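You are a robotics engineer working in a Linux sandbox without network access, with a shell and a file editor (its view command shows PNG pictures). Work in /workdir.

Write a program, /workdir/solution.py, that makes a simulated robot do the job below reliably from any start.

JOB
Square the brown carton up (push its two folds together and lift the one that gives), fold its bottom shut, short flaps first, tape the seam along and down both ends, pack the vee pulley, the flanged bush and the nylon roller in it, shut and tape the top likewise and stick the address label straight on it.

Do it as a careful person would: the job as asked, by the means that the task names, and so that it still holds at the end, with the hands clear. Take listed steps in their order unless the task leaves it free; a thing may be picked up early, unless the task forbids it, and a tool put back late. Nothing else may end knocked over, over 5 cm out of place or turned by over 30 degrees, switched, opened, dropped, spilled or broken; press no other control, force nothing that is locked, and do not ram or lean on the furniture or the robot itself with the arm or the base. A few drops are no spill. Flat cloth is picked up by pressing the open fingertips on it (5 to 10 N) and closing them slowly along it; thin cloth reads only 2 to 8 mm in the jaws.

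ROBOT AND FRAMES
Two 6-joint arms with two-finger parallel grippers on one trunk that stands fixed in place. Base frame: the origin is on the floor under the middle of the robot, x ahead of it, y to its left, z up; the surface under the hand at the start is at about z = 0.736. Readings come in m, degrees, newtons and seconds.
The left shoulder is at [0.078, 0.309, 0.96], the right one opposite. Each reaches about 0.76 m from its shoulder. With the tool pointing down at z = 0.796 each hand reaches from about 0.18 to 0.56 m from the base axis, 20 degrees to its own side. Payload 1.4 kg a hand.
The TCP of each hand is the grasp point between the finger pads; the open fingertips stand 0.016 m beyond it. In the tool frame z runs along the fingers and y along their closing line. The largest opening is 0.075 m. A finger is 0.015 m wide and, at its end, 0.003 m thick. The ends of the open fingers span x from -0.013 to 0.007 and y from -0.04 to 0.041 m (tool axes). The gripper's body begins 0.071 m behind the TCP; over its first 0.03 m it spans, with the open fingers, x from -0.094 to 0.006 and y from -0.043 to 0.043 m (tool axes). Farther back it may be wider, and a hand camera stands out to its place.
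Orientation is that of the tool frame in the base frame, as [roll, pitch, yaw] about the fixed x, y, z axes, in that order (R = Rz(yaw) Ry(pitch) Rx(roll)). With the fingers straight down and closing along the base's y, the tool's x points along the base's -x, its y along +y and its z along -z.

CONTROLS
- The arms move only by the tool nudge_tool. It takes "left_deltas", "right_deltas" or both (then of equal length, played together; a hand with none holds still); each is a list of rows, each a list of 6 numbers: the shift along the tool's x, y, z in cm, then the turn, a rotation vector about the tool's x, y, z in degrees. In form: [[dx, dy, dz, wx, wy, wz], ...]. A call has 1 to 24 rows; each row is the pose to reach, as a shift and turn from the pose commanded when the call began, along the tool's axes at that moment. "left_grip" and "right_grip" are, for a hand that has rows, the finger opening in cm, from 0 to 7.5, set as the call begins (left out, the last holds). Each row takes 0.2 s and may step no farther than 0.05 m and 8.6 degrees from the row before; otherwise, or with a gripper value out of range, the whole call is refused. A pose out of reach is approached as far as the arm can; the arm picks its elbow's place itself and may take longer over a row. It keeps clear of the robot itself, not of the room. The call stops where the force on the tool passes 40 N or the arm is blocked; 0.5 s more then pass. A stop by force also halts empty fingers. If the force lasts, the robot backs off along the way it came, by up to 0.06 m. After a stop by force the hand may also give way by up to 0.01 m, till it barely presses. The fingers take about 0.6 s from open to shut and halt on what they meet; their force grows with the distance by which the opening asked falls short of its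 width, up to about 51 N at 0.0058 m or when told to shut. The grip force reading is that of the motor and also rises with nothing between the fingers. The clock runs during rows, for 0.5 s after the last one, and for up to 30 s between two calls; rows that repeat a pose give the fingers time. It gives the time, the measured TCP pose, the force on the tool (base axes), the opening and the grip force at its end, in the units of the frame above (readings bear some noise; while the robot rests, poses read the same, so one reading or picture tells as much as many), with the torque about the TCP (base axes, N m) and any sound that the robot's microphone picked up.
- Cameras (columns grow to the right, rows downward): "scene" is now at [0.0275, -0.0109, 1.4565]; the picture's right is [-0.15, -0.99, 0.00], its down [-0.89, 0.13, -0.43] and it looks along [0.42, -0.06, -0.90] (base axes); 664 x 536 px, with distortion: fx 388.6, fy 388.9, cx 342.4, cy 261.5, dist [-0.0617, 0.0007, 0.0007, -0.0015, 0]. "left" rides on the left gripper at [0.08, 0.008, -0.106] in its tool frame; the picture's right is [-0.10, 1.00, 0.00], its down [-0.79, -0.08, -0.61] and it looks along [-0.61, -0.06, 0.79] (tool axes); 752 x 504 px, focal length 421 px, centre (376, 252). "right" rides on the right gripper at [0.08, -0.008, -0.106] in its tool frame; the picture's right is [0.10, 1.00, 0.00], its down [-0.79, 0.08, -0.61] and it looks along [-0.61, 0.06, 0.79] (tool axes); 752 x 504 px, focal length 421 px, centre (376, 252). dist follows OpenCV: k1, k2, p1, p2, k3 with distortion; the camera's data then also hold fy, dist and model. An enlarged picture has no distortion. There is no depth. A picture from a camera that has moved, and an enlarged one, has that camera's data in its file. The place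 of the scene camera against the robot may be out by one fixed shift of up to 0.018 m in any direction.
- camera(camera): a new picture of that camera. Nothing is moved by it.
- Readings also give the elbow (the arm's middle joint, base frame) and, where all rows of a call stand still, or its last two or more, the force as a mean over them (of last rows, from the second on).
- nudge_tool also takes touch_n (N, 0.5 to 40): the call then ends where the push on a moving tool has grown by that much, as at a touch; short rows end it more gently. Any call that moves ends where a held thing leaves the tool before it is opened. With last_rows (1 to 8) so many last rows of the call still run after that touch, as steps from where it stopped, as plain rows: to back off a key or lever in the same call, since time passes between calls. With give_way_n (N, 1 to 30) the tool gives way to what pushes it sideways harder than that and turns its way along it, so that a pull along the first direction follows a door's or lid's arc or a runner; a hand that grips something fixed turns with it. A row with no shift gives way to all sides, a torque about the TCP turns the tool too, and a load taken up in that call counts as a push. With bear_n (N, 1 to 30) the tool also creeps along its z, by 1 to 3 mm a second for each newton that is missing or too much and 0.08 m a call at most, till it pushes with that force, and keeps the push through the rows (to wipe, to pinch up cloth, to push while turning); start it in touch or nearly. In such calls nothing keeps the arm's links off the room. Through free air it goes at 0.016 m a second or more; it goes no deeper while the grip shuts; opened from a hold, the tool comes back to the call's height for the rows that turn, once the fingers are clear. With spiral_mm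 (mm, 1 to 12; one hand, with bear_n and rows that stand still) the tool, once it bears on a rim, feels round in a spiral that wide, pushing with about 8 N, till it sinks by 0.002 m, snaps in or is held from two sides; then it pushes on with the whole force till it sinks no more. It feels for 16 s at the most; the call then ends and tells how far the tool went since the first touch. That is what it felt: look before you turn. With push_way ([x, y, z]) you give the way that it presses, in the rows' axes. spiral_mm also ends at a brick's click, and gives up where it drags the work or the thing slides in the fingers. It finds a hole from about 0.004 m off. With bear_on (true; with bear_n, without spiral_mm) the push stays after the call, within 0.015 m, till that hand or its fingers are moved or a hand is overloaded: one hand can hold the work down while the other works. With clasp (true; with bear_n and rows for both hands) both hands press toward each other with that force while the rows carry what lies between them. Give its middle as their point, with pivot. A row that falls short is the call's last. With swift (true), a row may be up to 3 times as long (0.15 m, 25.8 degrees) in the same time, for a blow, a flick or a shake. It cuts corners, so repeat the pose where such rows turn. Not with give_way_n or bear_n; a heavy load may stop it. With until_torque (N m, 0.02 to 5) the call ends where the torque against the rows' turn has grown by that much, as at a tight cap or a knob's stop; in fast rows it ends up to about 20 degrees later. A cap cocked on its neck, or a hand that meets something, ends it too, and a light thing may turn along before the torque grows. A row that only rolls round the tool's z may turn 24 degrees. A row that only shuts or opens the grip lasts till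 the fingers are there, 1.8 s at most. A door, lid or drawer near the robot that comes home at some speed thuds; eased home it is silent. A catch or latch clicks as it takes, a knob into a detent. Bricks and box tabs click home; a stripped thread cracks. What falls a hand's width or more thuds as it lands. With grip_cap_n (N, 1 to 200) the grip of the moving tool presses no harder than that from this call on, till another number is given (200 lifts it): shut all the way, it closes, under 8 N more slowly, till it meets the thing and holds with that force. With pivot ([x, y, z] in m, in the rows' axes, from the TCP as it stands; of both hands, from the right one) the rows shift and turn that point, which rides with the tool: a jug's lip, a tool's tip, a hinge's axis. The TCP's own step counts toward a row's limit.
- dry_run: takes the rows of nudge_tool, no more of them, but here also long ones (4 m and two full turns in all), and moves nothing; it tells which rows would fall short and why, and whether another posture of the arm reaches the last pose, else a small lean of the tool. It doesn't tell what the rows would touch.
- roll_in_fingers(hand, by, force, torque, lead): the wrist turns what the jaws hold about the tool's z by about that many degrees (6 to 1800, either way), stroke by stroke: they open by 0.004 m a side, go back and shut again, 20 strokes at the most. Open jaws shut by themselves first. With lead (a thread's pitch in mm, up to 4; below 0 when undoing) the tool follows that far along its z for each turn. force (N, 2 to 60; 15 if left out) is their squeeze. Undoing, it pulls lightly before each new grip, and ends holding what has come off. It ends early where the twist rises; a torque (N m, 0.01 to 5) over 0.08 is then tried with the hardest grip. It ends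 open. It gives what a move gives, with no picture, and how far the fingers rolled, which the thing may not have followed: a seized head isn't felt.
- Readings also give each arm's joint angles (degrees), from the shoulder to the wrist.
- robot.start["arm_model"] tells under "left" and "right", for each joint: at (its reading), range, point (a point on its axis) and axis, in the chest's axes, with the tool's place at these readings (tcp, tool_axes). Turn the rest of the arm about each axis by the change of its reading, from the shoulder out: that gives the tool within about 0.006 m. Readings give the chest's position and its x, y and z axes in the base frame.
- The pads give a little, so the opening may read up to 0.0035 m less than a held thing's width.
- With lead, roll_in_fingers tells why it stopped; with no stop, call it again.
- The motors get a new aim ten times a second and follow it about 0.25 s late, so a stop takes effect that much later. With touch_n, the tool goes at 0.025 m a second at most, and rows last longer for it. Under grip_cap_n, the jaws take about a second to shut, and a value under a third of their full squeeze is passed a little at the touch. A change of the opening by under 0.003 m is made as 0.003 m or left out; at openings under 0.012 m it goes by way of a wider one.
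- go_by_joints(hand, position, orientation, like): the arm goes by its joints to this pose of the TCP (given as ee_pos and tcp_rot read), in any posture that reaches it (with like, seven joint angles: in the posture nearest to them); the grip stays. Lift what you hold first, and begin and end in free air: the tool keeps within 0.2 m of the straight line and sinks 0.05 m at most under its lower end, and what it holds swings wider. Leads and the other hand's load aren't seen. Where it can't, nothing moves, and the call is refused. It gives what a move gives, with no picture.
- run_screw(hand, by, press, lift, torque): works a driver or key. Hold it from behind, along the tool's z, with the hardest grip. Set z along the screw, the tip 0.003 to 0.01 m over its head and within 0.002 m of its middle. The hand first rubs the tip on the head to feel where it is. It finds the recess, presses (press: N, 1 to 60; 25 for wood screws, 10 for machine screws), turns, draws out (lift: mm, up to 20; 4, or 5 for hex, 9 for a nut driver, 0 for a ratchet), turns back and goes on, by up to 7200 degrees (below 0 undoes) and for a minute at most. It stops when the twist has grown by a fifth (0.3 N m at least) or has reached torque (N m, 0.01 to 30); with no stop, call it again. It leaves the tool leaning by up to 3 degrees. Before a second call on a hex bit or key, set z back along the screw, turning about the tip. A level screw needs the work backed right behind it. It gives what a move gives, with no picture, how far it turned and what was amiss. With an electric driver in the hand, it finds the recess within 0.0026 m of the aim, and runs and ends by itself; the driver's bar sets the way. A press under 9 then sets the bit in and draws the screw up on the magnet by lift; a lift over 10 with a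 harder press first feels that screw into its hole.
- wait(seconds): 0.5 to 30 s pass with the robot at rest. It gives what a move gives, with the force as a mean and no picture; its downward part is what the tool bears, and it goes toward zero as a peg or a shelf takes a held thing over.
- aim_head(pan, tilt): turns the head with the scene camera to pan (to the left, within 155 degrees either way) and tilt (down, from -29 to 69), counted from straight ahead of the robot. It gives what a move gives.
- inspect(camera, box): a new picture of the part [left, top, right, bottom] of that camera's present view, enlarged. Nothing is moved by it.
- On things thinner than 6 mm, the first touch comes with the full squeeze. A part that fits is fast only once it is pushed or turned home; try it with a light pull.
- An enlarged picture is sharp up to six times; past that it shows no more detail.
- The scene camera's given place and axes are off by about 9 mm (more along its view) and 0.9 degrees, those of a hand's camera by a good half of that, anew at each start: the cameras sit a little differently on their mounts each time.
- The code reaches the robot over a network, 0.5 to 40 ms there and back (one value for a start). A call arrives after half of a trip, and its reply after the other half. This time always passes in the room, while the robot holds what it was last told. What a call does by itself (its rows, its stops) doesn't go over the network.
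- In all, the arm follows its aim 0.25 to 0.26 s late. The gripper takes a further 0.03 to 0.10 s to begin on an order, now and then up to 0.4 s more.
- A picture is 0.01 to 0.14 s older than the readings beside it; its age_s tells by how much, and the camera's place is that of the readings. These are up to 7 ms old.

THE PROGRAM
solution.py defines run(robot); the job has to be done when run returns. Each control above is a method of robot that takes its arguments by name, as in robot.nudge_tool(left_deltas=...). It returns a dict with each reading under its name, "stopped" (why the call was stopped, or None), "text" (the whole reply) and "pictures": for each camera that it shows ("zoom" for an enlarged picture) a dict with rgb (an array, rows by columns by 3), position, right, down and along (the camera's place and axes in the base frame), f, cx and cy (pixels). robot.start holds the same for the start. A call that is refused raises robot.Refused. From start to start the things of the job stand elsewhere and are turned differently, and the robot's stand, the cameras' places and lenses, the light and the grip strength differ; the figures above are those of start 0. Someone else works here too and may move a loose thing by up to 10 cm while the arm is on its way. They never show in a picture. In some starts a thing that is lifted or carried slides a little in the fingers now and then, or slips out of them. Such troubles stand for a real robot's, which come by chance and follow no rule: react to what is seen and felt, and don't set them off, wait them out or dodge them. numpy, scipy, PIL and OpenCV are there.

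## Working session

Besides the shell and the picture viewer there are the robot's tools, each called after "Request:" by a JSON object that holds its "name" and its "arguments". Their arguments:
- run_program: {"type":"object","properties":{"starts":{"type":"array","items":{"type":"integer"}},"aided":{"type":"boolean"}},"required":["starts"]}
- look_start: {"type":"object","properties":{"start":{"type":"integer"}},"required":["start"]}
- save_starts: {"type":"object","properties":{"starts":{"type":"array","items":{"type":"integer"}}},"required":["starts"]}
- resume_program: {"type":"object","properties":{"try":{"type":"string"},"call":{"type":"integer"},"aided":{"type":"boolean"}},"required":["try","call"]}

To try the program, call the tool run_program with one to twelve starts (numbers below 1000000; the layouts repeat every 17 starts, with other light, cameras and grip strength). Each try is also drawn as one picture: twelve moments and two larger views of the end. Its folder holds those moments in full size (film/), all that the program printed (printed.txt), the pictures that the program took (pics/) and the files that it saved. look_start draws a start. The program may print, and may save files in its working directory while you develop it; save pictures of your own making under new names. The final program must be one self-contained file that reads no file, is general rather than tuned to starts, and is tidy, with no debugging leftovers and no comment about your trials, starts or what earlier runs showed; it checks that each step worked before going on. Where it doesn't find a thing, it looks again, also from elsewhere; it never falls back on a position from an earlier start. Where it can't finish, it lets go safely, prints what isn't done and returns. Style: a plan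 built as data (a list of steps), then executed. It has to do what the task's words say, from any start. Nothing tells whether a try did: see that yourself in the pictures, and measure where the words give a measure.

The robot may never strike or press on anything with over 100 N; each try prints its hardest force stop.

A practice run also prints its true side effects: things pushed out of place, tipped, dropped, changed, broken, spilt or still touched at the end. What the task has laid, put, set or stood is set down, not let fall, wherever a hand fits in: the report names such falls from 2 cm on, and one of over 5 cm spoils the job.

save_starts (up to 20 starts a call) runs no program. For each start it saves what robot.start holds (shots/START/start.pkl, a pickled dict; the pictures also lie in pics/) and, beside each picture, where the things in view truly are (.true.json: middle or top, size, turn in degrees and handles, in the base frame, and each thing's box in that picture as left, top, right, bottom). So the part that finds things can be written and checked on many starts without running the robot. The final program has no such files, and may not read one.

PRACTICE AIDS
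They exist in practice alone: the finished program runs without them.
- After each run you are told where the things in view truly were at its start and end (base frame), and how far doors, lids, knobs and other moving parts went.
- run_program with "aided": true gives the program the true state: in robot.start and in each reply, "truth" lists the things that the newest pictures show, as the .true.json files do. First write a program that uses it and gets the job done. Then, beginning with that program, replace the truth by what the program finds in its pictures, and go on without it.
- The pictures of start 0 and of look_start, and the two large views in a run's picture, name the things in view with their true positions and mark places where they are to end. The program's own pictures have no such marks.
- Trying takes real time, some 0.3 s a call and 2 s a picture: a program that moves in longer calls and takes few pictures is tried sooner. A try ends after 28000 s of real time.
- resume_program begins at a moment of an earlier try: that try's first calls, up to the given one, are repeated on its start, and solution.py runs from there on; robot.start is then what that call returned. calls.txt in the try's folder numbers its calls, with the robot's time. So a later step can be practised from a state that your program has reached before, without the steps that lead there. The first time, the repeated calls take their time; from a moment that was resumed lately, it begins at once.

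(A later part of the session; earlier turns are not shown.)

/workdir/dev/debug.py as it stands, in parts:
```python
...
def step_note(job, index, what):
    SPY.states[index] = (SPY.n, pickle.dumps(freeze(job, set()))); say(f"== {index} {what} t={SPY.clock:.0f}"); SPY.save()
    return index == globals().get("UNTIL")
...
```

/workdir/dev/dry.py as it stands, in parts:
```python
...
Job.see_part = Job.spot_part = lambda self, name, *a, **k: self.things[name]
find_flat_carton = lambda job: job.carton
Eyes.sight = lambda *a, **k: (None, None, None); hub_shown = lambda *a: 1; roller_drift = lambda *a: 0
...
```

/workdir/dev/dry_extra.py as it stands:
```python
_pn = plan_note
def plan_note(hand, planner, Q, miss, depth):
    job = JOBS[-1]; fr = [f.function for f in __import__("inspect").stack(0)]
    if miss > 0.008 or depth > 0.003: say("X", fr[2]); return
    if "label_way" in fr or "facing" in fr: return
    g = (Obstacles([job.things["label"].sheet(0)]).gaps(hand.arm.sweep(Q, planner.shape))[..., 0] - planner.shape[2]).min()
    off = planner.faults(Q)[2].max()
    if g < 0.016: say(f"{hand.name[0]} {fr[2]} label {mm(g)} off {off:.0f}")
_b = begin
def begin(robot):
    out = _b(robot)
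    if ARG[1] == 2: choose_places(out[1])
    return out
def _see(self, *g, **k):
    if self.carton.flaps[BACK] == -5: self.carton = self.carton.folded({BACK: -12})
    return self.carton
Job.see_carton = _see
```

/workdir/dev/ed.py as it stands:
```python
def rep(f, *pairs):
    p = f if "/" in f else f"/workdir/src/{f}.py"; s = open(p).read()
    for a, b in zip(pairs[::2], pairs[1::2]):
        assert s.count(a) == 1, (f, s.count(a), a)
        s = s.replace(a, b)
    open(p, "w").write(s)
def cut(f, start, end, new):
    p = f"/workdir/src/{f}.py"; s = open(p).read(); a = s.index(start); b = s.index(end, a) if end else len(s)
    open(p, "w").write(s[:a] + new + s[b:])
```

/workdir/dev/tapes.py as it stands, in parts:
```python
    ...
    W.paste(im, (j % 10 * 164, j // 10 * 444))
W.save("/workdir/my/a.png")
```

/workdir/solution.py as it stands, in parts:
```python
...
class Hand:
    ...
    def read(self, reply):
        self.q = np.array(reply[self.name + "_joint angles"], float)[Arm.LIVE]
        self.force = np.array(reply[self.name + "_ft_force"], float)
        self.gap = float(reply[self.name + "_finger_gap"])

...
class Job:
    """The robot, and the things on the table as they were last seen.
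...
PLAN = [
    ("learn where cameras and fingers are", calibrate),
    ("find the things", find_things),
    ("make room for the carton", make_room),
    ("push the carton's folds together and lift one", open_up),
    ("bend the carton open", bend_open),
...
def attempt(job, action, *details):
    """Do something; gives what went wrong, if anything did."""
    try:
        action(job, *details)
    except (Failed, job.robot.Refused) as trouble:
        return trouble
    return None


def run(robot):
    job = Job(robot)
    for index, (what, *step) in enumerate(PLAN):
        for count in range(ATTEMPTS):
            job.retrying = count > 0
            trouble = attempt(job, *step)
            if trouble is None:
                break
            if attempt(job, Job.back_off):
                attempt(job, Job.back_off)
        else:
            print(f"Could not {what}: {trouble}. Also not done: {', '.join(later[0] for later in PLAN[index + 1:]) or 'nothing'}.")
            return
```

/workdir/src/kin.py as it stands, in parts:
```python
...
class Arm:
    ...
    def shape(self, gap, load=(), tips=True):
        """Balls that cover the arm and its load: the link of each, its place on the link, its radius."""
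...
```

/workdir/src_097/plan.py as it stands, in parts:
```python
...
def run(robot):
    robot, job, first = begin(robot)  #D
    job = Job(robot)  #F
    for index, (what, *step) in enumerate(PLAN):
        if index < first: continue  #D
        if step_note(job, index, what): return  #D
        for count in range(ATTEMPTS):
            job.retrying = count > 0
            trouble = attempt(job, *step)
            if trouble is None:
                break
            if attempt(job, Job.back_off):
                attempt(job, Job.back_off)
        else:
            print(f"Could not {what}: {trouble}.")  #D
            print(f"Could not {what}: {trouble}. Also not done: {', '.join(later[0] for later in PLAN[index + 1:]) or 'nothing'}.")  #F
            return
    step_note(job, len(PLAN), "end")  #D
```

```bash
cd /workdir && sed -n '/^class Part/,$p' src/things.py; sed -n 1,22p src/kin.py; for d in runs/0[89][0-9]_start*; do awk -v d=$(basename $d) '/==/{s=$3} /nudge_tool.*left the tool/ && s!=8 && s!=18 {print d" #"s" "$0} /slipped/{print d" #"s" "$0}' $d/say.txt 2>/dev/null | cut -c1-100; done
```

```text
class Part(Thing):
    """One of the things to pack: a stack of (radius, top), the radius of its bore and its colour.

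    It is gripped `hold` above its foot by a hand that leans back by `lean`, as its place in the carton asks.
    """

    PADS = np.array([-0.003, 0, 0.006])

    def __init__(self, stack, bore, colour, hold, lean):
        super().__init__(np.zeros(3))
        self.stack, self.colour, self.hold, self.lean = stack, colour, hold, lean
        self.radius, self.height = stack[0][0], stack[-1][1]
        body = next((radius, top) for radius, top in stack if top > hold)
        self.width, self.circles = 2 * body[0], [body, (bore, self.height)]

    def hulls(self):
        return [self.at(drum(0, radius, top)) for radius, top in self.stack]

    def boxes(self):
        return [box(self.at(self.height / 2 * UP), self.axes, [0.3 * self.radius, 0.3 * self.radius, 0], 0.7 * self.radius)]

    def spotted(self, view, colours, near, reach):
        """The likeliest place of the part within reach of a point that is level with its foot, and how likely it is, up to 1."""
        chart = Chart(near[2], 0.001, *(near[:2, None] + [reach + 0.03, -reach - 0.03]))
        circles = [roundness(view.sample(chart.points + top * UP, colours.light), radius / chart.step) for radius, top in self.circles]
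        coloured = blur(view.sample(chart.points + self.height * UP, getattr(colours, self.colour).astype(np.float32)), 10)
        _, score, _, at = cv2.minMaxLoc((np.mean(circles, axis=0) + np.min(circles, axis=0)) / 2 * np.minimum(3 * coloured, 1))
        return self.placed(chart.point(at)), score


PARTS = {
    "vee pulley": Part([(0.027, 0.018), (0.013, 0.028)], 0.0055, "grey", 0.014, 45),
    "flanged bush": Part([(0.023, 0.005), (0.016, 0.03)], 0.011, "brown", 0.021, 12),
    "nylon roller": Part([(0.022, 0.032)], 0.007, "grey", 0.021, 8),
}


class Gun(Thing):
    """The tape gun as it lies on its side; x runs to its nose."""

    GRIP = np.array([-0.05, -0.018, 0.023])
    ROLL = np.array([0.033, 0.010, 0.029])
    ROLLER = np.array([0.141, -0.050, 0.029])
    MASS = np.array([0.021, -0.005, 0.027])
    WEIGHT, ROLLER_RADIUS, HANDLE = 4.3, 0.012, 0.022
    BALLS = [(point, 0.032) for point in ROLL + 0.026 * RING[::4]] + [((x, -0.018, 0.029), 0.019) for x in (-0.08, -0.11, -0.14)]
    BALLS += [(ROLLER, 0.03), ((ROLL + 2 * ROLLER) / 3, 0.03)]

    def hulls(self):
        """Its red parts: the handle and the face of the hub."""
        handle = corners([-0.091, -0.018, 0.029], np.eye(3), [0.062, self.HANDLE / 2, 0.016])
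        return [self.at(handle), self.at(self.ROLL + 0.024 * UP + 0.0375 * RING)]

    def boxes(self):
        return [ball(self.at(point), radius) for point, radius in self.BALLS]
import copy
import re

import cv2
import numpy as np
from scipy.optimize import least_squares, minimize
from scipy.sparse.csgraph import dijkstra
from scipy.spatial.transform import Rotation as Rot

# ---------------------------------------------------------------- geometry

EX, EY, UP = np.eye(3)
EZ = UP
TCP, TIP = np.zeros(3), np.array([0.002, 0.0, 0.014])
CUBE = np.array([[x, y, z] for x in (-1, 1) for y in (-1, 1) for z in (-1, 1)])
RING = np.array([[np.cos(a), np.sin(a), 0] for a in np.arange(24) * np.pi / 12])


def unit(v):
    v = np.asarray(v, float)
    return v / np.linalg.norm(v)

083_start11 #11 318 ! nudge_tool stopped=stopped in row 11 (right hand): the held thing left the too
085_start21 #2 145 ! nudge_tool stopped=stopped in row 5 (left hand): the held thing left the tool; 
086_start24 #17 458 ! nudge_tool stopped=stopped in row 6 (left hand): the held thing left the tool;
086_start25 #15 417 ! nudge_tool stopped=stopped in row 5 (left hand): the held thing left the tool;
095_start22 #21 584 FAILED the gun has slipped in the fingers <- tape_seam run_gun
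095_start29 #21 602 FAILED the gun has slipped in the fingers <- tape_seam run_gun
095_start32 #2 106 ! nudge_tool stopped=stopped in row 4 (left hand): the held thing left the tool; 
097_start38 #21 664 FAILED the gun has slipped in the fingers <- tape_seam run_gun
097_start39 #17 467 ! nudge_tool stopped=stopped in row 4 (left hand): the held thing left the tool;
097_start39 #21 586 ! nudge_tool stopped=stopped in row 5 (right hand): the held thing left the tool
097_start41 #17 452 ! nudge_tool stopped=stopped in row 6 (left hand): the held thing left the tool;
```

```bash
cd /workdir && python - <<'E'
exec(open('dev/ed.py').read())
rep("kin", "import copy\nimport re\n", '''"""Square up, tape, pack, shut and label a carton with two arms.

The job is the list PLAN at the end of this file. Each step finds its things in the pictures, plans the arms' ways, acts and
checks the outcome. After a step that has not worked the hands clear the table, and the step is tried again.
Lengths are in metres, angles in degrees and forces in newtons.
"""

import copy
import re
''')
rep("plan", "    except (Failed, job.robot.Refused) as trouble:\n", "    except (Failed, job.robot.Refused) as trouble:  #D\n    except Exception as trouble:  #F\n",
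'''                break
            if attempt(job, Job.back_off):''', '''                break
            print(f"Attempt {count + 1} to {what} did not work: {trouble}.")
            if attempt(job, Job.back_off):''',
'''    step_note(job, len(PLAN), "end")  #D
''', '''    step_note(job, len(PLAN), "end")  #D
    print("The carton is packed, taped and labelled.")
''')
E
sed -i 's/^find_flat_carton = lambda job: job.carton/spot_flat_carton = lambda job: job.carton/' dev/dry.py; python dev/build.py final && tail -32 solution.py && awk 'length>140' solution.py | wc -l && python - <<'E'
import re
s=open('/workdir/solution.py').read()
print(len(re.findall(r'\n\n\n\n',s)), [l for l in s.splitlines() if l.lstrip().startswith('#') and '-----' not in l])
E
cp solution.py final_v1.py
```

```text
    ("fold the top's second long flap", crease_long, BACK),
    ("tape the top", tape_seam),
    ("put the tape gun back", return_gun),
    ("stick the label on", stick_label),
    ("make sure that the label is straight", check_label),
]


def attempt(job, action, *details):
    """Do something; gives what went wrong, if anything did."""
    try:
        action(job, *details)
    except Exception as trouble:
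        return trouble
    return None


def run(robot):
    job = Job(robot)
    for index, (what, *step) in enumerate(PLAN):
        for count in range(ATTEMPTS):
            job.retrying = count > 0
            trouble = attempt(job, *step)
            if trouble is None:
                break
            print(f"Attempt {count + 1} to {what} did not work: {trouble}.")
            if attempt(job, Job.back_off):
                attempt(job, Job.back_off)
        else:
            print(f"Could not {what}: {trouble}. Also not done: {', '.join(later[0] for later in PLAN[index + 1:]) or 'nothing'}.")
            return
    print("The carton is packed, taped and labelled.")
0
0 ["# The roller's way over the carton, in legs. Each entry: along the seam and above the rim (m), how far the", '# surface there faces from up toward the far end and how far the gun leans (degrees), push and pull (N).', "# The tool's axes in those of the gun: for turning it on the table, and for taping."]
```

Request:
{"name": "run_program", "arguments": {"starts": [100,101,102,103,104,105]}}

```text
start 100: the program ran to its end; ended at 1491 s after 746 calls; force stops 0; side effects: none; picture: runs/098_start100/film.png
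truly, at the start (base frame, m): brown carton middle [0.495, -0.17, 0.748], turned -57.0 degrees; vee pulley middle [0.344, -0.015, 0.76], turned 47.0 degrees; brown carton inside top [0.459, -0.193, 0.825], turned -57.0 degrees; flanged bush middle [0.392, 0.083, 0.761], turned 37.0 degrees; nylon roller middle [0.347, 0.161, 0.762], turned 145.0 degrees; address label middle [0.556, 0.063, 0.821], turned -102.0 degrees; top nut middle [0.378, 0.483, 0.753], turned 93.0 degrees; brown carton left bottom flap middle [0.409, -0.189, 0.755], turned to 0.0 degrees (shut 90.0, open 0.0); brown carton front bottom flap middle [0.422, -0.217, 0.748], turned to 0.0 degrees (shut 90.0, open 0.0); die spring middle [0.485, 0.448, 0.771], turned -87.0 degrees; brown carton left wall middle [0.478, -0.145, 0.755], turned to 2.0 degrees (shut 90.0, open 0.0); brown carton back bottom flap middle [0.504, -0.343, 0.757], turned to 0.0 degrees (shut 90.0, open 0.0); strip guide middle [0.346, 0.637, 0.752], turned -81.0 degrees; backing plate middle [0.47, 0.567, 0.756], turned -90.0 degrees; brown carton back wall middle [0.576, -0.296, 0.757], turned to 178.0 degrees (shut 90.0, open 0.0); brown carton left top flap middle [0.547, -0.1, 0.755], turned to 0.0 degrees (shut 90.0, open 0.0)
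truly, at the end (base frame, m): brown carton middle [0.363, -0.172, 0.796], turned 134.0 degrees; vee pulley middle [0.459, -0.17, 0.768], turned 50.0 degrees; nylon roller middle [0.381, -0.088, 0.769], turned 127.0 degrees; address label middle [0.441, -0.093, 0.847], turned -135.0 degrees; top nut middle [0.378, 0.483, 0.753], turned 93.0 degrees; die spring middle [0.485, 0.448, 0.771], turned -87.0 degrees; backing plate middle [0.47, 0.567, 0.756], turned -90.0 degrees; strip guide middle [0.346, 0.637, 0.752], turned -81.0 degrees; headed punch middle [0.572, 0.517, 0.784], turned -87.0 degrees; headed punch middle [0.57, 0.567, 0.784], turned -87.0 degrees; punch block middle [0.571, 0.542, 0.76], turned -87.0 degrees; red tape gun middle [0.534, -0.598, 0.775], turned 27.0 degrees; brown carton front top flap middle [0.39, -0.145, 0.844], turned to 90.2 degrees (shut 90.0, open 0.0); brown carton left top flap middle [0.462, -0.166, 0.841], turned to 89.9 degrees (shut 90.0, open 0.0)
truly, parts that move: brown carton left bottom flap turns from 90 (shut) to 0 (open) degrees: 0 at the start, -6.2 to 158.3 on the way, 89.7 at the end; brown carton front bottom flap turns from 90 (shut) to 0 (open) degrees: 0 at the start, -0.7 to 90.5 on the way, 90 at the end; brown carton left wall turns from 90 (shut) to 0 (open) degrees: 2 at the start, 2 to 135 on the way, 87.4 at the end; brown carton back bottom flap turns from 90 (shut) to 0 (open) degrees: 0 at the start, -19.5 to 90.5 on the way, 90 at the end; brown carton back wall turns from 90 (shut) to 0 (open) degrees: 178 at the start, 45 to 178 on the way, 92.6 at the end; brown carton left top flap turns from 90 (shut) to 0 (open) degrees: 0 at the start, -1.2 to 139.8 on the way, 89.9 at the end; brown carton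 front top flap turns from 90 (shut) to 0 (open) degrees: 0 at the start, -0.6 to 90.3 on the way, 90.2 at the end; brown carton back top flap turns from 90 (shut) to 0 (open) degrees: 0 at the start, -1.4 to 89.8 on the way, 89.7 at the end
Attempt 1 to push the carton's folds together and lift one did not work: the fold does not give.
The carton is packed, taped and labelled.

start 101: the program ran to its end; ended at 1302 s after 647 calls; force stops 0; side effects: none; picture: runs/098_start101/film.png
truly, at the start (base frame, m): vee pulley middle [0.353, -0.112, 0.749], turned -144.0 degrees; brown carton inside top [0.488, -0.235, 0.814], turned -132.0 degrees; flanged bush middle [0.542, 0.141, 0.75], turned 5.0 degrees; nylon roller middle [0.394, 0.21, 0.751], turned 155.0 degrees; address label middle [0.629, 0.028, 0.81], turned -103.0 degrees; top nut middle [0.42, 0.449, 0.742], turned 89.0 degrees; brown carton back bottom flap middle [0.355, -0.318, 0.746], turned to 0.0 degrees (shut 90.0, open 0.0); die spring middle [0.524, 0.406, 0.76], turned -91.0 degrees; strip guide middle [0.399, 0.604, 0.741], turned -85.0 degrees; backing plate middle [0.517, 0.526, 0.745], turned -94.0 degrees; brown carton front bottom flap middle [0.455, -0.206, 0.737], turned to 0.0 degrees (shut 90.0, open 0.0); brown carton left bottom flap middle [0.478, -0.186, 0.743], turned to 0.0 degrees (shut 90.0, open 0.0); brown carton back wall middle [0.419, -0.375, 0.746], turned to 178.0 degrees (shut 90.0, open 0.0); headed punch middle [0.616, 0.469, 0.773], turned -91.0 degrees; headed punch middle [0.617, 0.519, 0.773], turned -91.0 degrees; brown carton left wall middle [0.539, -0.241, 0.743], turned to 2.0 degrees (shut 90.0, open 0.0)
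truly, at the end (base frame, m): brown carton middle [0.364, -0.198, 0.785], turned 133.0 degrees; vee pulley middle [0.464, -0.201, 0.756], turned -135.0 degrees; flanged bush middle [0.416, -0.151, 0.754], turned -23.0 degrees; nylon roller middle [0.387, -0.115, 0.758], turned 125.0 degrees; address label middle [0.446, -0.122, 0.836], turned -136.0 degrees; top nut middle [0.42, 0.449, 0.742], turned 89.0 degrees; die spring middle [0.524, 0.406, 0.76], turned -91.0 degrees; strip guide middle [0.399, 0.604, 0.741], turned -85.0 degrees; backing plate middle [0.517, 0.526, 0.745], turned -94.0 degrees; headed punch middle [0.616, 0.469, 0.773], turned -91.0 degrees; headed punch middle [0.617, 0.519, 0.773], turned -91.0 degrees; punch block middle [0.616, 0.494, 0.749], turned -91.0 degrees; red tape gun middle [0.516, -0.67, 0.764], turned -15.0 degrees; brown carton front top flap middle [0.392, -0.172, 0.833], turned to 90.2 degrees (shut 90.0, open 0.0); brown carton left top flap middle [0.466, -0.196, 0.829], turned to 89.9 degrees (shut 90.0, open 0.0)
truly, parts that move: brown carton back bottom flap turns from 90 (shut) to 0 (open) degrees: 0 at the start, -20.1 to 90.6 on the way, 90 at the end; brown carton front bottom flap turns from 90 (shut) to 0 (open) degrees: 0 at the start, -0.8 to 90.7 on the way, 90 at the end; brown carton left bottom flap turns from 90 (shut) to 0 (open) degrees: 0 at the start, -4.2 to 158.4 on the way, 89.7 at the end; brown carton back wall turns from 90 (shut) to 0 (open) degrees: 178 at the start, 45 to 178 on the way, 90.6 at the end; brown carton left wall turns from 90 (shut) to 0 (open) degrees: 2 at the start, 2 to 135 on the way, 89.4 at the end; brown carton back top flap turns from 90 (shut) to 0 (open) degrees: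 0 at the start, -0.2 to 89.7 on the way, 89.7 at the end; brown carton right bottom flap turns from 90 (shut) to 0 (open) degrees: -0 at the start, -1.1 to 155.1 on the way, 89.7 at the end; brown carton left top flap turns from 90 (shut) to 0 (open) degrees: 0 at the start, -0.8 to 139.7 on the way, 89.9 at the end
The carton is packed, taped and labelled.

start 102: the program ran to its end; ended at 1385 s after 696 calls; force stops 0; side effects: none; picture: runs/098_start102/film.png
truly, at the start (base frame, m): vee pulley middle [0.318, 0.02, 0.759], turned -1.0 degrees; brown carton inside top [0.32, -0.159, 0.823], turned -105.0 degrees; flanged bush middle [0.392, 0.043, 0.76], turned -118.0 degrees; nylon roller middle [0.286, 0.132, 0.761], turned 162.0 degrees; address label middle [0.454, 0.148, 0.82], turned -85.0 degrees; top nut middle [0.36, 0.481, 0.752], turned 87.0 degrees; brown carton left wall middle [0.369, -0.142, 0.753], turned to 2.0 degrees (shut 90.0, open 0.0); brown carton back wall middle [0.321, -0.315, 0.756], turned to 178.0 degrees (shut 90.0, open 0.0); brown carton front bottom flap middle [0.278, -0.148, 0.747], turned to 0.0 degrees (shut 90.0, open 0.0); brown carton left bottom flap middle [0.289, -0.12, 0.753], turned to 0.0 degrees (shut 90.0, open 0.0); brown carton back bottom flap middle [0.238, -0.292, 0.756], turned to 0.0 degrees (shut 90.0, open 0.0); die spring middle [0.463, 0.437, 0.77], turned -93.0 degrees; brown carton front top flap middle [0.444, -0.194, 0.747], turned to 0.0 degrees (shut 90.0, open 0.0); brown carton left top flap middle [0.448, -0.164, 0.753], turned to 0.0 degrees (shut 90.0, open 0.0); brown carton back top flap middle [0.404, -0.338, 0.756], turned to 0.0 degrees (shut 90.0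, open 0.0); strip guide middle [0.343, 0.637, 0.75], turned -87.0 degrees
truly, at the end (base frame, m): brown carton middle [0.339, -0.214, 0.795], turned 134.0 degrees; vee pulley middle [0.436, -0.212, 0.766], turned 3.0 degrees; nylon roller middle [0.357, -0.131, 0.768], turned -148.0 degrees; address label middle [0.419, -0.135, 0.846], turned -134.0 degrees; top nut middle [0.36, 0.481, 0.752], turned 87.0 degrees; die spring middle [0.463, 0.437, 0.77], turned -93.0 degrees; red tape gun middle [0.387, -0.555, 0.774], turned -1.0 degrees; backing plate middle [0.459, 0.557, 0.755], turned -96.0 degrees; headed punch middle [0.556, 0.497, 0.782], turned -93.0 degrees; strip guide middle [0.343, 0.637, 0.75], turned -87.0 degrees; headed punch middle [0.559, 0.547, 0.782], turned -93.0 degrees; punch block middle [0.557, 0.522, 0.759], turned -93.0 degrees; label feeder middle [0.487, 0.15, 0.782], turned -85.0 degrees; brown carton front top flap middle [0.367, -0.187, 0.843], turned to 90.2 degrees (shut 90.0, open 0.0); brown carton left top flap middle [0.439, -0.209, 0.839], turned to 89.9 degrees (shut 90.0, open 0.0)
truly, parts that move: brown carton left wall turns from 90 (shut) to 0 (open) degrees: 2 at the start, 2 to 135 on the way, 87.8 at the end; brown carton back wall turns from 90 (shut) to 0 (open) degrees: 178 at the start, 45 to 178 on the way, 92.2 at the end; brown carton front bottom flap turns from 90 (shut) to 0 (open) degrees: 0 at the start, -0.2 to 90.5 on the way, 90 at the end; brown carton left bottom flap turns from 90 (shut) to 0 (open) degrees: 0 at the start, -5.7 to 157.4 on the way, 89.7 at the end; brown carton back bottom flap turns from 90 (shut) to 0 (open) degrees: 0 at the start, -17.6 to 90.5 on the way, 90 at the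 end; brown carton front top flap turns from 90 (shut) to 0 (open) degrees: 0 at the start, -9 to 90.3 on the way, 90.2 at the end; brown carton left top flap turns from 90 (shut) to 0 (open) degrees: 0 at the start, -1.3 to 139.8 on the way, 89.9 at the end; brown carton back top flap turns from 90 (shut) to 0 (open) degrees: 0 at the start, -1.2 to 88.1 on the way, 88.1 at the end
The carton is packed, taped and labelled.

start 103: the program ran to its end; ended at 1375 s after 695 calls; force stops 0; side effects: none; picture: runs/098_start103/film.png
truly, at the start (base frame, m): brown carton middle [0.49, -0.159, 0.741], turned -65.0 degrees; vee pulley middle [0.414, 0.057, 0.754], turned 175.0 degrees; brown carton inside top [0.452, -0.177, 0.818], turned -65.0 degrees; flanged bush middle [0.535, 0.022, 0.755], turned -169.0 degrees; nylon roller middle [0.341, -0.032, 0.756], turned 177.0 degrees; address label middle [0.506, 0.164, 0.815], turned -95.0 degrees; brown carton left bottom flap middle [0.403, -0.166, 0.748], turned to 0.0 degrees (shut 90.0, open 0.0); top nut middle [0.449, 0.536, 0.747], turned 88.0 degrees; brown carton front bottom flap middle [0.412, -0.195, 0.741], turned to 0.0 degrees (shut 90.0, open 0.0); brown carton left wall middle [0.477, -0.131, 0.748], turned to 2.0 degrees (shut 90.0, open 0.0); die spring middle [0.552, 0.493, 0.765], turned -92.0 degrees; brown carton back bottom flap middle [0.476, -0.331, 0.751], turned to 0.0 degrees (shut 90.0, open 0.0); brown carton left top flap middle [0.552, -0.097, 0.748], turned to 0.0 degrees (shut 90.0, open 0.0); strip guide middle [0.428, 0.692, 0.745], turned -86.0 degrees; brown carton front top flap middle [0.568, -0.122, 0.741], turned to 0.0 degrees (shut 90.0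, open 0.0); backing plate middle [0.546, 0.614, 0.75], turned -95.0 degrees
truly, at the end (base frame, m): brown carton middle [0.394, -0.127, 0.79], turned 137.0 degrees; nylon roller middle [0.41, -0.045, 0.763], turned -175.0 degrees; address label middle [0.468, -0.044, 0.84], turned -134.0 degrees; top nut middle [0.449, 0.536, 0.747], turned 88.0 degrees; die spring middle [0.552, 0.493, 0.765], turned -92.0 degrees; red tape gun middle [0.5, -0.59, 0.769], turned -3.0 degrees; strip guide middle [0.428, 0.692, 0.745], turned -86.0 degrees; backing plate middle [0.546, 0.614, 0.75], turned -95.0 degrees; headed punch middle [0.644, 0.556, 0.777], turned -92.0 degrees; label feeder middle [0.539, 0.161, 0.777], turned -95.0 degrees
truly, parts that move: brown carton left bottom flap turns from 90 (shut) to 0 (open) degrees: 0 at the start, -5.8 to 157.8 on the way, 89.7 at the end; brown carton front bottom flap turns from 90 (shut) to 0 (open) degrees: 0 at the start, -0.6 to 90.6 on the way, 90 at the end; brown carton left wall turns from 90 (shut) to 0 (open) degrees: 2 at the start, 2 to 135 on the way, 87.5 at the end; brown carton back bottom flap turns from 90 (shut) to 0 (open) degrees: 0 at the start, -20.6 to 90.5 on the way, 90 at the end; brown carton left top flap turns from 90 (shut) to 0 (open) degrees: 0 at the start, -1.3 to 139.8 on the way, 90 at the end; brown carton front top flap turns from 90 (shut) to 0 (open) degrees: 0 at the start, -1.7 to 90.4 on the way, 90.2 at the end; brown carton back wall turns from 90 (shut) to 0 (open) degrees: 178 at the start, 45 to 178 on the way, 92.5 at the end; brown carton back top flap turns from 90 (shut) to 0 (open) degrees: 0 at the start, -1.5 to 90.3 on the way, 90.3 at the end
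Attempt 1 to make room for the carton did not work: the fingers missed the flanged bush.
The carton is packed, taped and labelled.

start 104: the program ran to its end; ended at 1350 s after 668 calls; force stops 0; side effects: none; picture: runs/098_start104/film.png
truly, at the start (base frame, m): brown carton middle [0.432, -0.128, 0.747], turned -128.0 degrees; vee pulley middle [0.494, 0.066, 0.759], turned 146.0 degrees; brown carton inside top [0.399, -0.102, 0.824], turned -128.0 degrees; flanged bush middle [0.532, 0.156, 0.76], turned 103.0 degrees; nylon roller middle [0.389, 0.07, 0.761], turned -55.0 degrees; address label middle [0.642, 0.051, 0.82], turned -98.0 degrees; brown carton back bottom flap middle [0.272, -0.192, 0.756], turned to 0.0 degrees (shut 90.0, open 0.0); brown carton front bottom flap middle [0.364, -0.074, 0.747], turned to 0.0 degrees (shut 90.0, open 0.0); brown carton back wall middle [0.339, -0.245, 0.756], turned to 178.0 degrees (shut 90.0, open 0.0); brown carton left bottom flap middle [0.386, -0.053, 0.753], turned to 0.0 degrees (shut 90.0, open 0.0); brown carton left wall middle [0.451, -0.104, 0.753], turned to 2.0 degrees (shut 90.0, open 0.0); brown carton back top flap middle [0.407, -0.299, 0.756], turned to 0.0 degrees (shut 90.0, open 0.0); brown carton front top flap middle [0.5, -0.181, 0.747], turned to 0.0 degrees (shut 90.0, open 0.0); brown carton left top flap middle [0.516, -0.155, 0.753], turned to 0.0 degrees (shut 90.0, open 0.0); label feeder middle [0.675, 0.046, 0.783], turned -98.0 degrees; red tape gun middle [0.4, -0.515, 0.774], turned 11.0 degrees
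truly, at the end (base frame, m): brown carton middle [0.385, -0.188, 0.795], turned 133.0 degrees; nylon roller middle [0.407, -0.103, 0.768], turned -100.0 degrees; address label middle [0.464, -0.111, 0.845], turned -138.0 degrees; red tape gun middle [0.394, -0.513, 0.774], turned 10.0 degrees; top nut middle [0.446, 0.558, 0.752], turned 84.0 degrees; die spring middle [0.546, 0.507, 0.77], turned -96.0 degrees; backing plate middle [0.549, 0.628, 0.755], turned -99.0 degrees; strip guide middle [0.438, 0.715, 0.751], turned -90.0 degrees; headed punch middle [0.643, 0.562, 0.783], turned -96.0 degrees; brown carton front top flap middle [0.413, -0.162, 0.843], turned to 90.2 degrees (shut 90.0, open 0.0); brown carton left top flap middle [0.485, -0.185, 0.839], turned to 90.0 degrees (shut 90.0, open 0.0)
truly, parts that move: brown carton back bottom flap turns from 90 (shut) to 0 (open) degrees: 0 at the start, -19.3 to 90 on the way, 90 at the end; brown carton front bottom flap turns from 90 (shut) to 0 (open) degrees: 0 at the start, -0.1 to 90.5 on the way, 90 at the end; brown carton back wall turns from 90 (shut) to 0 (open) degrees: 178 at the start, 45 to 178 on the way, 92.5 at the end; brown carton left bottom flap turns from 90 (shut) to 0 (open) degrees: 0 at the start, -6 to 158.4 on the way, 89.7 at the end; brown carton left wall turns from 90 (shut) to 0 (open) degrees: 2 at the start, 2 to 135 on the way, 87.5 at the end; brown carton back top flap turns from 90 (shut) to 0 (open) degrees: 0 at the start, -0.6 to 90.3 on the way, 90.3 at the end; brown carton front top flap turns from 90 (shut) to 0 (open) degrees: 0 at the start, -1.6 to 90.3 on the way, 90.2 at the end; brown carton left top flap turns from 90 (shut) to 0 (open) degrees: 0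 at the start, -1.4 to 139.8 on the way, 90 at the end
The carton is packed, taped and labelled.

start 105: the program ran to its end; ended at 1281 s after 638 calls; force stops 0; side effects: none; picture: runs/098_start105/film.png
truly, at the start (base frame, m): brown carton middle [0.385, -0.142, 0.733], turned -52.0 degrees; vee pulley middle [0.491, 0.166, 0.745], turned -12.0 degrees; brown carton inside top [0.352, -0.168, 0.809], turned -52.0 degrees; flanged bush middle [0.367, 0.164, 0.746], turned -21.0 degrees; nylon roller middle [0.445, 0.047, 0.747], turned -92.0 degrees; address label middle [0.592, 0.098, 0.806], turned -95.0 degrees; brown carton left bottom flap middle [0.302, -0.169, 0.739], turned to 0.0 degrees (shut 90.0, open 0.0); brown carton front bottom flap middle [0.317, -0.195, 0.733], turned to 0.0 degrees (shut 90.0, open 0.0); brown carton left wall middle [0.367, -0.118, 0.739], turned to 2.0 degrees (shut 90.0, open 0.0); brown carton back bottom flap middle [0.409, -0.314, 0.742], turned to 0.0 degrees (shut 90.0, open 0.0); brown carton back wall middle [0.477, -0.261, 0.742], turned to 178.0 degrees (shut 90.0, open 0.0); brown carton left top flap middle [0.432, -0.068, 0.739], turned to 0.0 degrees (shut 90.0, open 0.0); brown carton front top flap middle [0.454, -0.089, 0.733], turned to 0.0 degrees (shut 90.0, open 0.0); brown carton back top flap middle [0.546, -0.208, 0.742], turned to 0.0 degrees (shut 90.0, open 0.0); top nut middle [0.4, 0.504, 0.738], turned 88.0 degrees; die spring middle [0.504, 0.461, 0.756], turned -92.0 degrees
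truly, at the end (base frame, m): brown carton middle [0.398, -0.182, 0.781], turned 136.0 degrees; nylon roller middle [0.413, -0.097, 0.755], turned -102.0 degrees; address label middle [0.471, -0.099, 0.831], turned -134.0 degrees; top nut middle [0.4, 0.504, 0.738], turned 88.0 degrees; die spring middle [0.504, 0.461, 0.756], turned -92.0 degrees; backing plate middle [0.498, 0.581, 0.741], turned -95.0 degrees; headed punch middle [0.596, 0.523, 0.768], turned -92.0 degrees; headed punch middle [0.598, 0.573, 0.768], turned -92.0 degrees; punch block middle [0.597, 0.548, 0.745], turned -92.0 degrees; red tape gun middle [0.548, -0.608, 0.76], turned 6.0 degrees
truly, parts that move: brown carton left bottom flap turns from 90 (shut) to 0 (open) degrees: 0 at the start, -4.6 to 158.4 on the way, 89.7 at the end; brown carton front bottom flap turns from 90 (shut) to 0 (open) degrees: 0 at the start, 0 to 90.5 on the way, 90 at the end; brown carton left wall turns from 90 (shut) to 0 (open) degrees: 2 at the start, 2 to 135 on the way, 87.5 at the end; brown carton back bottom flap turns from 90 (shut) to 0 (open) degrees: 0 at the start, -20 to 90.5 on the way, 90 at the end; brown carton back wall turns from 90 (shut) to 0 (open) degrees: 178 at the start, 45 to 178 on the way, 92.5 at the end; brown carton left top flap turns from 90 (shut) to 0 (open) degrees: 0 at the start, -1.4 to 139.8 on the way, 90 at the end; brown carton front top flap turns from 90 (shut) to 0 (open) degrees: 0 at the start, -0.7 to 90.3 on the way, 90.2 at the end; brown carton back top flap turns from 90 (shut) to 0 (open) degrees: 0 at the start, -0.7 to 90.3 on the way, 90.3 at the end
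The carton is packed, taped and labelled.
```

```bash
cd /workdir && ls runs/098_start100/pics | grep png | tr '\n' ' ' | cut -c1-2500; echo; sed -n '1,3p;380,384p' runs/098_start100/calls.txt | cut -c1-200; ls runs/098_start100/film
```

```text
000_left.png 000_right.png 000_scene.png 001_left.png 002_right.png 008_scene.png 010_scene.png 011_zoom.png 012_zoom.png 013_zoom.png 016_left.png 021_left.png 026_left.png 029_left.png 033_left.png 036_left.png 041_left.png 045_left.png 048_left.png 055_right.png 059_right.png 062_right.png 067_right.png 072_right.png 076_right.png 081_right.png 085_right.png 088_right.png 093_scene.png 095_scene.png 097_zoom.png 099_scene.png 101_scene.png 103_zoom.png 105_zoom.png 107_zoom.png 109_zoom.png 111_zoom.png 113_zoom.png 116_zoom.png 119_left.png 134_zoom.png 136_zoom.png 141_left.png 156_zoom.png 158_zoom.png 160_zoom.png 169_zoom.png 176_zoom.png 195_zoom.png 197_zoom.png 204_zoom.png 223_zoom.png 225_zoom.png 245_zoom.png 249_zoom.png 252_zoom.png 271_zoom.png 282_zoom.png 296_zoom.png 298_zoom.png 313_zoom.png 315_zoom.png 317_zoom.png 330_zoom.png 332_zoom.png 357_zoom.png 359_zoom.png 368_zoom.png 387_zoom.png 389_zoom.png 397_zoom.png 417_zoom.png 419_zoom.png 421_zoom.png 431_zoom.png 433_zoom.png 444_right.png 446_zoom.png 453_zoom.png 459_zoom.png 477_zoom.png 480_zoom.png 483_right.png 487_zoom.png 495_zoom.png 504_zoom.png 506_zoom.png 515_zoom.png 517_zoom.png 533_zoom.png 535_zoom.png 537_zoom.png 540_left.png 554_zoom.png 556_zoom.png 558_zoom.png 560_zoom.png 564_left.png 577_zoom.png 579_zoom.png 582_zoom.png 584_zoom.png 588_left.png 601_zoom.png 603_zoom.png 605_zoom.png 628_zoom.png 630_zoom.png 639_zoom.png 658_zoom.png 660_zoom.png 670_zoom.png 688_zoom.png 690_zoom.png 692_zoom.png 703_zoom.png 705_zoom.png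 715_right.png 717_zoom.png 724_zoom.png 730_zoom.png 748_zoom.png 750_zoom.png 753_right.png 757_zoom.png 759_zoom.png 772_zoom.png 774_zoom.png 776_zoom.png 783_zoom.png 786_zoom.png 802_zoom.png 804_zoom.png 

1 0.0 s camera
2 0.1 s camera
3 2.5 s nudge_tool
380 735.3 s nudge_tool
381 738.6 s nudge_tool
382 741.5 s nudge_tool
383 744.9 s nudge_tool
384 745.9 s wait
00_0s.png
01_46s.png
02_93s.png
03_128s.png
04_205s.png
05_331s.png
06_488s.png
07_677s.png
08_838s.png
09_1033s.png
10_1211s.png
11_1491s.png
```

View /workdir/runs/098_start100/film.png

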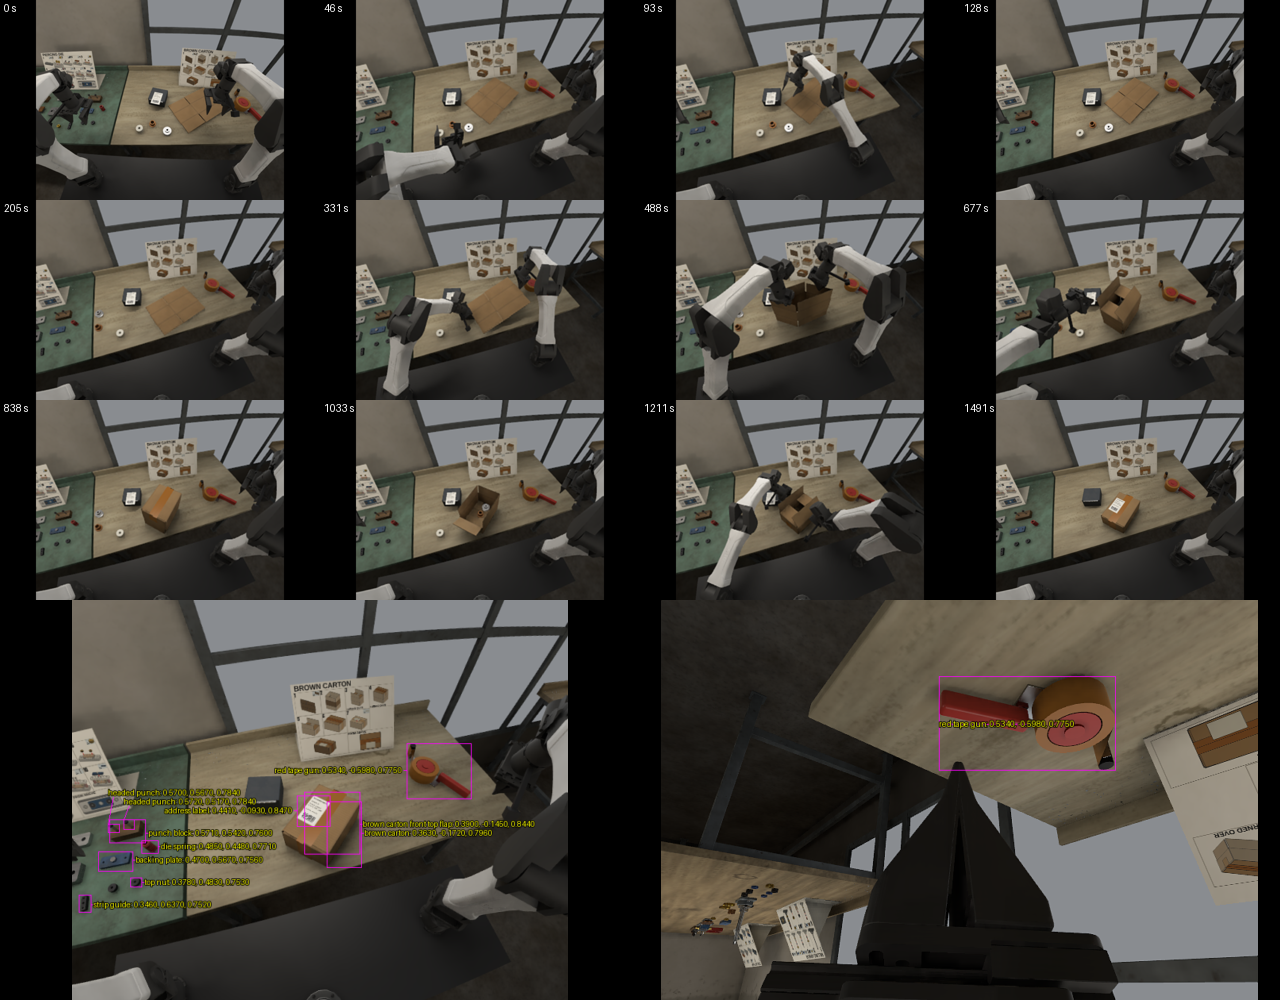

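```bash
cd /workdir && cat > dev/sheet.py <<'E'
"""sheet.py RUN: per try, bottom seam, its far end, the packed parts, top seam, its far end, the label -> my/a.png"""
import sys, glob, os, cv2, numpy as np
rows=[]
for d in sorted(glob.glob(f'/workdir/runs/{int(sys.argv[1]):03d}_start*'))[slice(*map(int,sys.argv[2:4])) if sys.argv[2:] else slice(None)]:
    P=sorted((int(os.path.basename(p).split('_')[0]),os.path.basename(p).split('_')[1][:-4],p) for p in glob.glob(d+'/pics/*.png'))
    far=[i for i in range(3,len(P)) if P[i][1]=='right' and P[i-1][1]==P[i-2][1]=='zoom' and P[i][0]-P[i-1][0]<=6 and P[i][0]>250]
    lastleft=max(i for i in range(len(P)) if P[i][1]=='left')
    b=max([i for i in far if i<lastleft] or [1]); t=max(far or [1])
    row=[]
    for i in (b-1,b,min(lastleft+2,len(P)-1),t-1,t,len(P)-1):
        im=cv2.imread(P[i][2]); im=cv2.resize(im,(round(im.shape[1]*215/im.shape[0]),215),interpolation=cv2.INTER_AREA)
        im=np.clip(im*(125/max(im.mean(),60)),0,255).astype(np.uint8); row.append(im)
    row=np.hstack(row); cv2.putText(row,d.split('start')[-1],(4,20),0,0.7,(0,0,255),2); rows.append(row)
w=max(r.shape[1] for r in rows)
cv2.imwrite('/workdir/my/a.png',np.vstack([np.pad(r,((0,2),(0,w-r.shape[1]),(0,0))) for r in rows]))
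E
python dev/sheet.py 98
```

```text
(no output)
```

View /workdir/my/a.png

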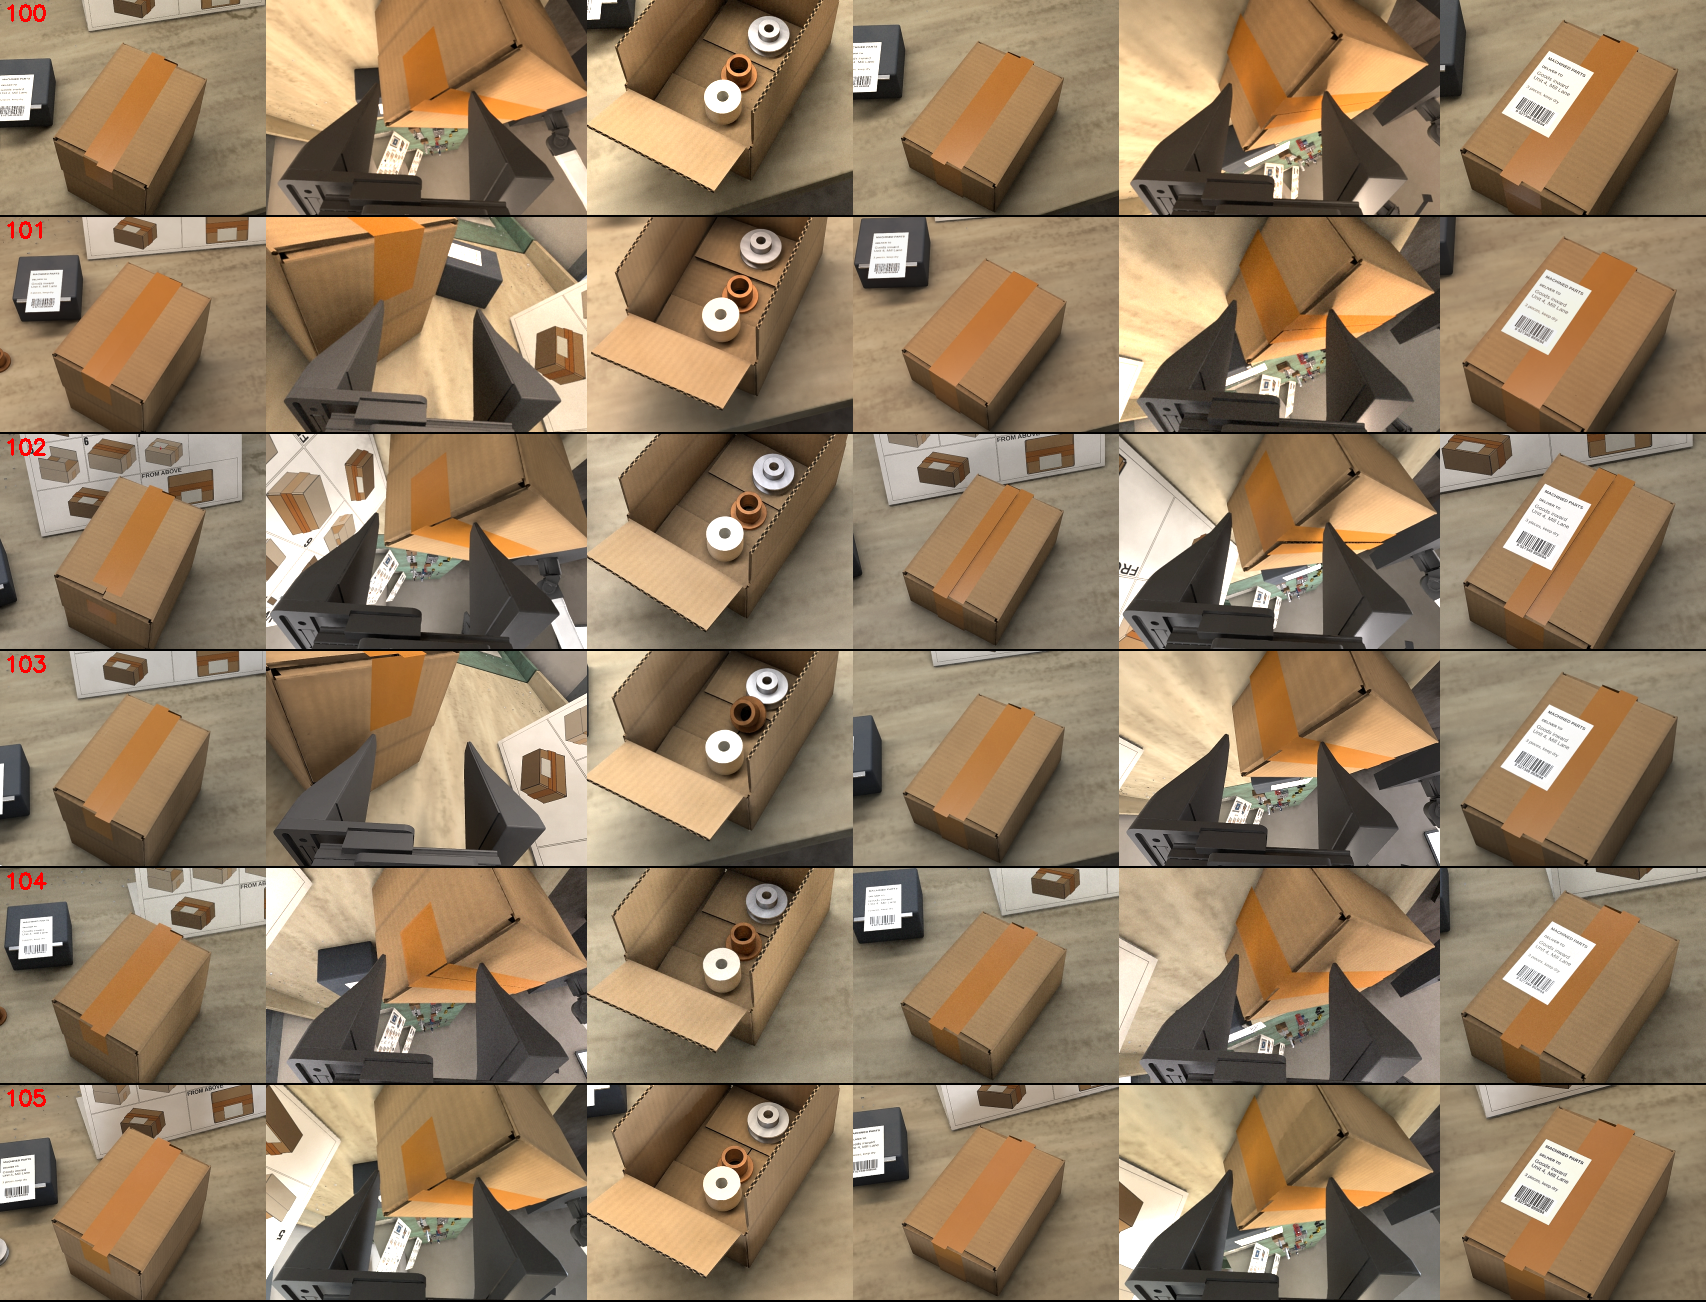

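```bash
cd /workdir && python dev/build.py UNTIL=4; for d in runs/09[5-7]_start*; do echo -n "$(basename $d):"; sed -n '/== 3 /,/== 4 /p' $d/say.txt | grep -c touch; done | tr '\n' ' '
```

```text
095_start22:1 095_start26:1 095_start27:1 095_start28:1 095_start29:1 095_start32:1 096_start30:1 096_start31:1 096_start33:1 096_start34:1 096_start35:1 096_start36:1 097_start37:1 097_start38:3 097_start39:1 097_start40:1 097_start41:1 097_start42:1 
```

Request:
{"name": "run_program", "arguments": {"starts": [100], "aided": true}}

```text
start 100: the program ran to its end; ended at 261 s after 170 calls; force stops 0; side effects: none; picture: runs/099_start100/film.png
truly, at the start (base frame, m): brown carton middle [0.495, -0.17, 0.748], turned -57.0 degrees; vee pulley middle [0.344, -0.015, 0.76], turned 47.0 degrees; brown carton inside top [0.459, -0.193, 0.825], turned -57.0 degrees; flanged bush middle [0.392, 0.083, 0.761], turned 37.0 degrees; nylon roller middle [0.347, 0.161, 0.762], turned 145.0 degrees; address label middle [0.556, 0.063, 0.821], turned -102.0 degrees; top nut middle [0.378, 0.483, 0.753], turned 93.0 degrees; brown carton left bottom flap middle [0.409, -0.189, 0.755], turned to 0.0 degrees (shut 90.0, open 0.0); brown carton front bottom flap middle [0.422, -0.217, 0.748], turned to 0.0 degrees (shut 90.0, open 0.0); die spring middle [0.485, 0.448, 0.771], turned -87.0 degrees; brown carton left wall middle [0.478, -0.145, 0.755], turned to 2.0 degrees (shut 90.0, open 0.0); brown carton back bottom flap middle [0.504, -0.343, 0.757], turned to 0.0 degrees (shut 90.0, open 0.0); strip guide middle [0.346, 0.637, 0.752], turned -81.0 degrees; backing plate middle [0.47, 0.567, 0.756], turned -90.0 degrees; brown carton back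 wall middle [0.576, -0.296, 0.757], turned to 178.0 degrees (shut 90.0, open 0.0); brown carton left top flap middle [0.547, -0.1, 0.755], turned to 0.0 degrees (shut 90.0, open 0.0)
truly, at the end (base frame, m): brown carton middle [0.428, -0.153, 0.748], turned -75.0 degrees; vee pulley middle [0.529, 0.298, 0.76], turned 95.0 degrees; brown carton inside top [0.388, -0.164, 0.825], turned -75.0 degrees; address label middle [0.556, 0.063, 0.821], turned -102.0 degrees; brown carton back bottom flap middle [0.383, -0.314, 0.796], turned to 0.1 degrees (shut 90.0, open 0.0); brown carton right bottom flap middle [0.396, -0.346, 0.77], turned to 0.3 degrees (shut 90.0, open 0.0); brown carton back wall middle [0.466, -0.291, 0.796], turned to 162.9 degrees (shut 90.0, open 0.0); red tape gun middle [0.536, -0.597, 0.775], turned 27.0 degrees
truly, parts that move: brown carton left bottom flap turns from 90 (shut) to 0 (open) degrees: 0 at the start, 0 to 0 on the way, 0 at the end; brown carton front bottom flap turns from 90 (shut) to 0 (open) degrees: 0 at the start, 0 to 0.4 on the way, 0.4 at the end; brown carton left wall turns from 90 (shut) to 0 (open) degrees: 2 at the start, 2 to 55.1 on the way, 17.1 at the end; brown carton back bottom flap turns from 90 (shut) to 0 (open) degrees: 0 at the start, 0 to 0.5 on the way, 0.1 at the end; brown carton back wall turns from 90 (shut) to 0 (open) degrees: 178 at the start, 124.9 to 178 on the way, 162.9 at the end; brown carton left top flap turns from 90 (shut) to 0 (open) degrees: 0 at the start, 0 to 0 on the way, 0 at the end; brown carton front top flap turns from 90 (shut) to 0 (open) degrees: 0 at the start, 0 to 0 on the way, 0 at the end; brown carton back top flap turns from 90 (shut) to 0 (open) degrees: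 0 at the start, 0 to 0 on the way, 0 at the end
```

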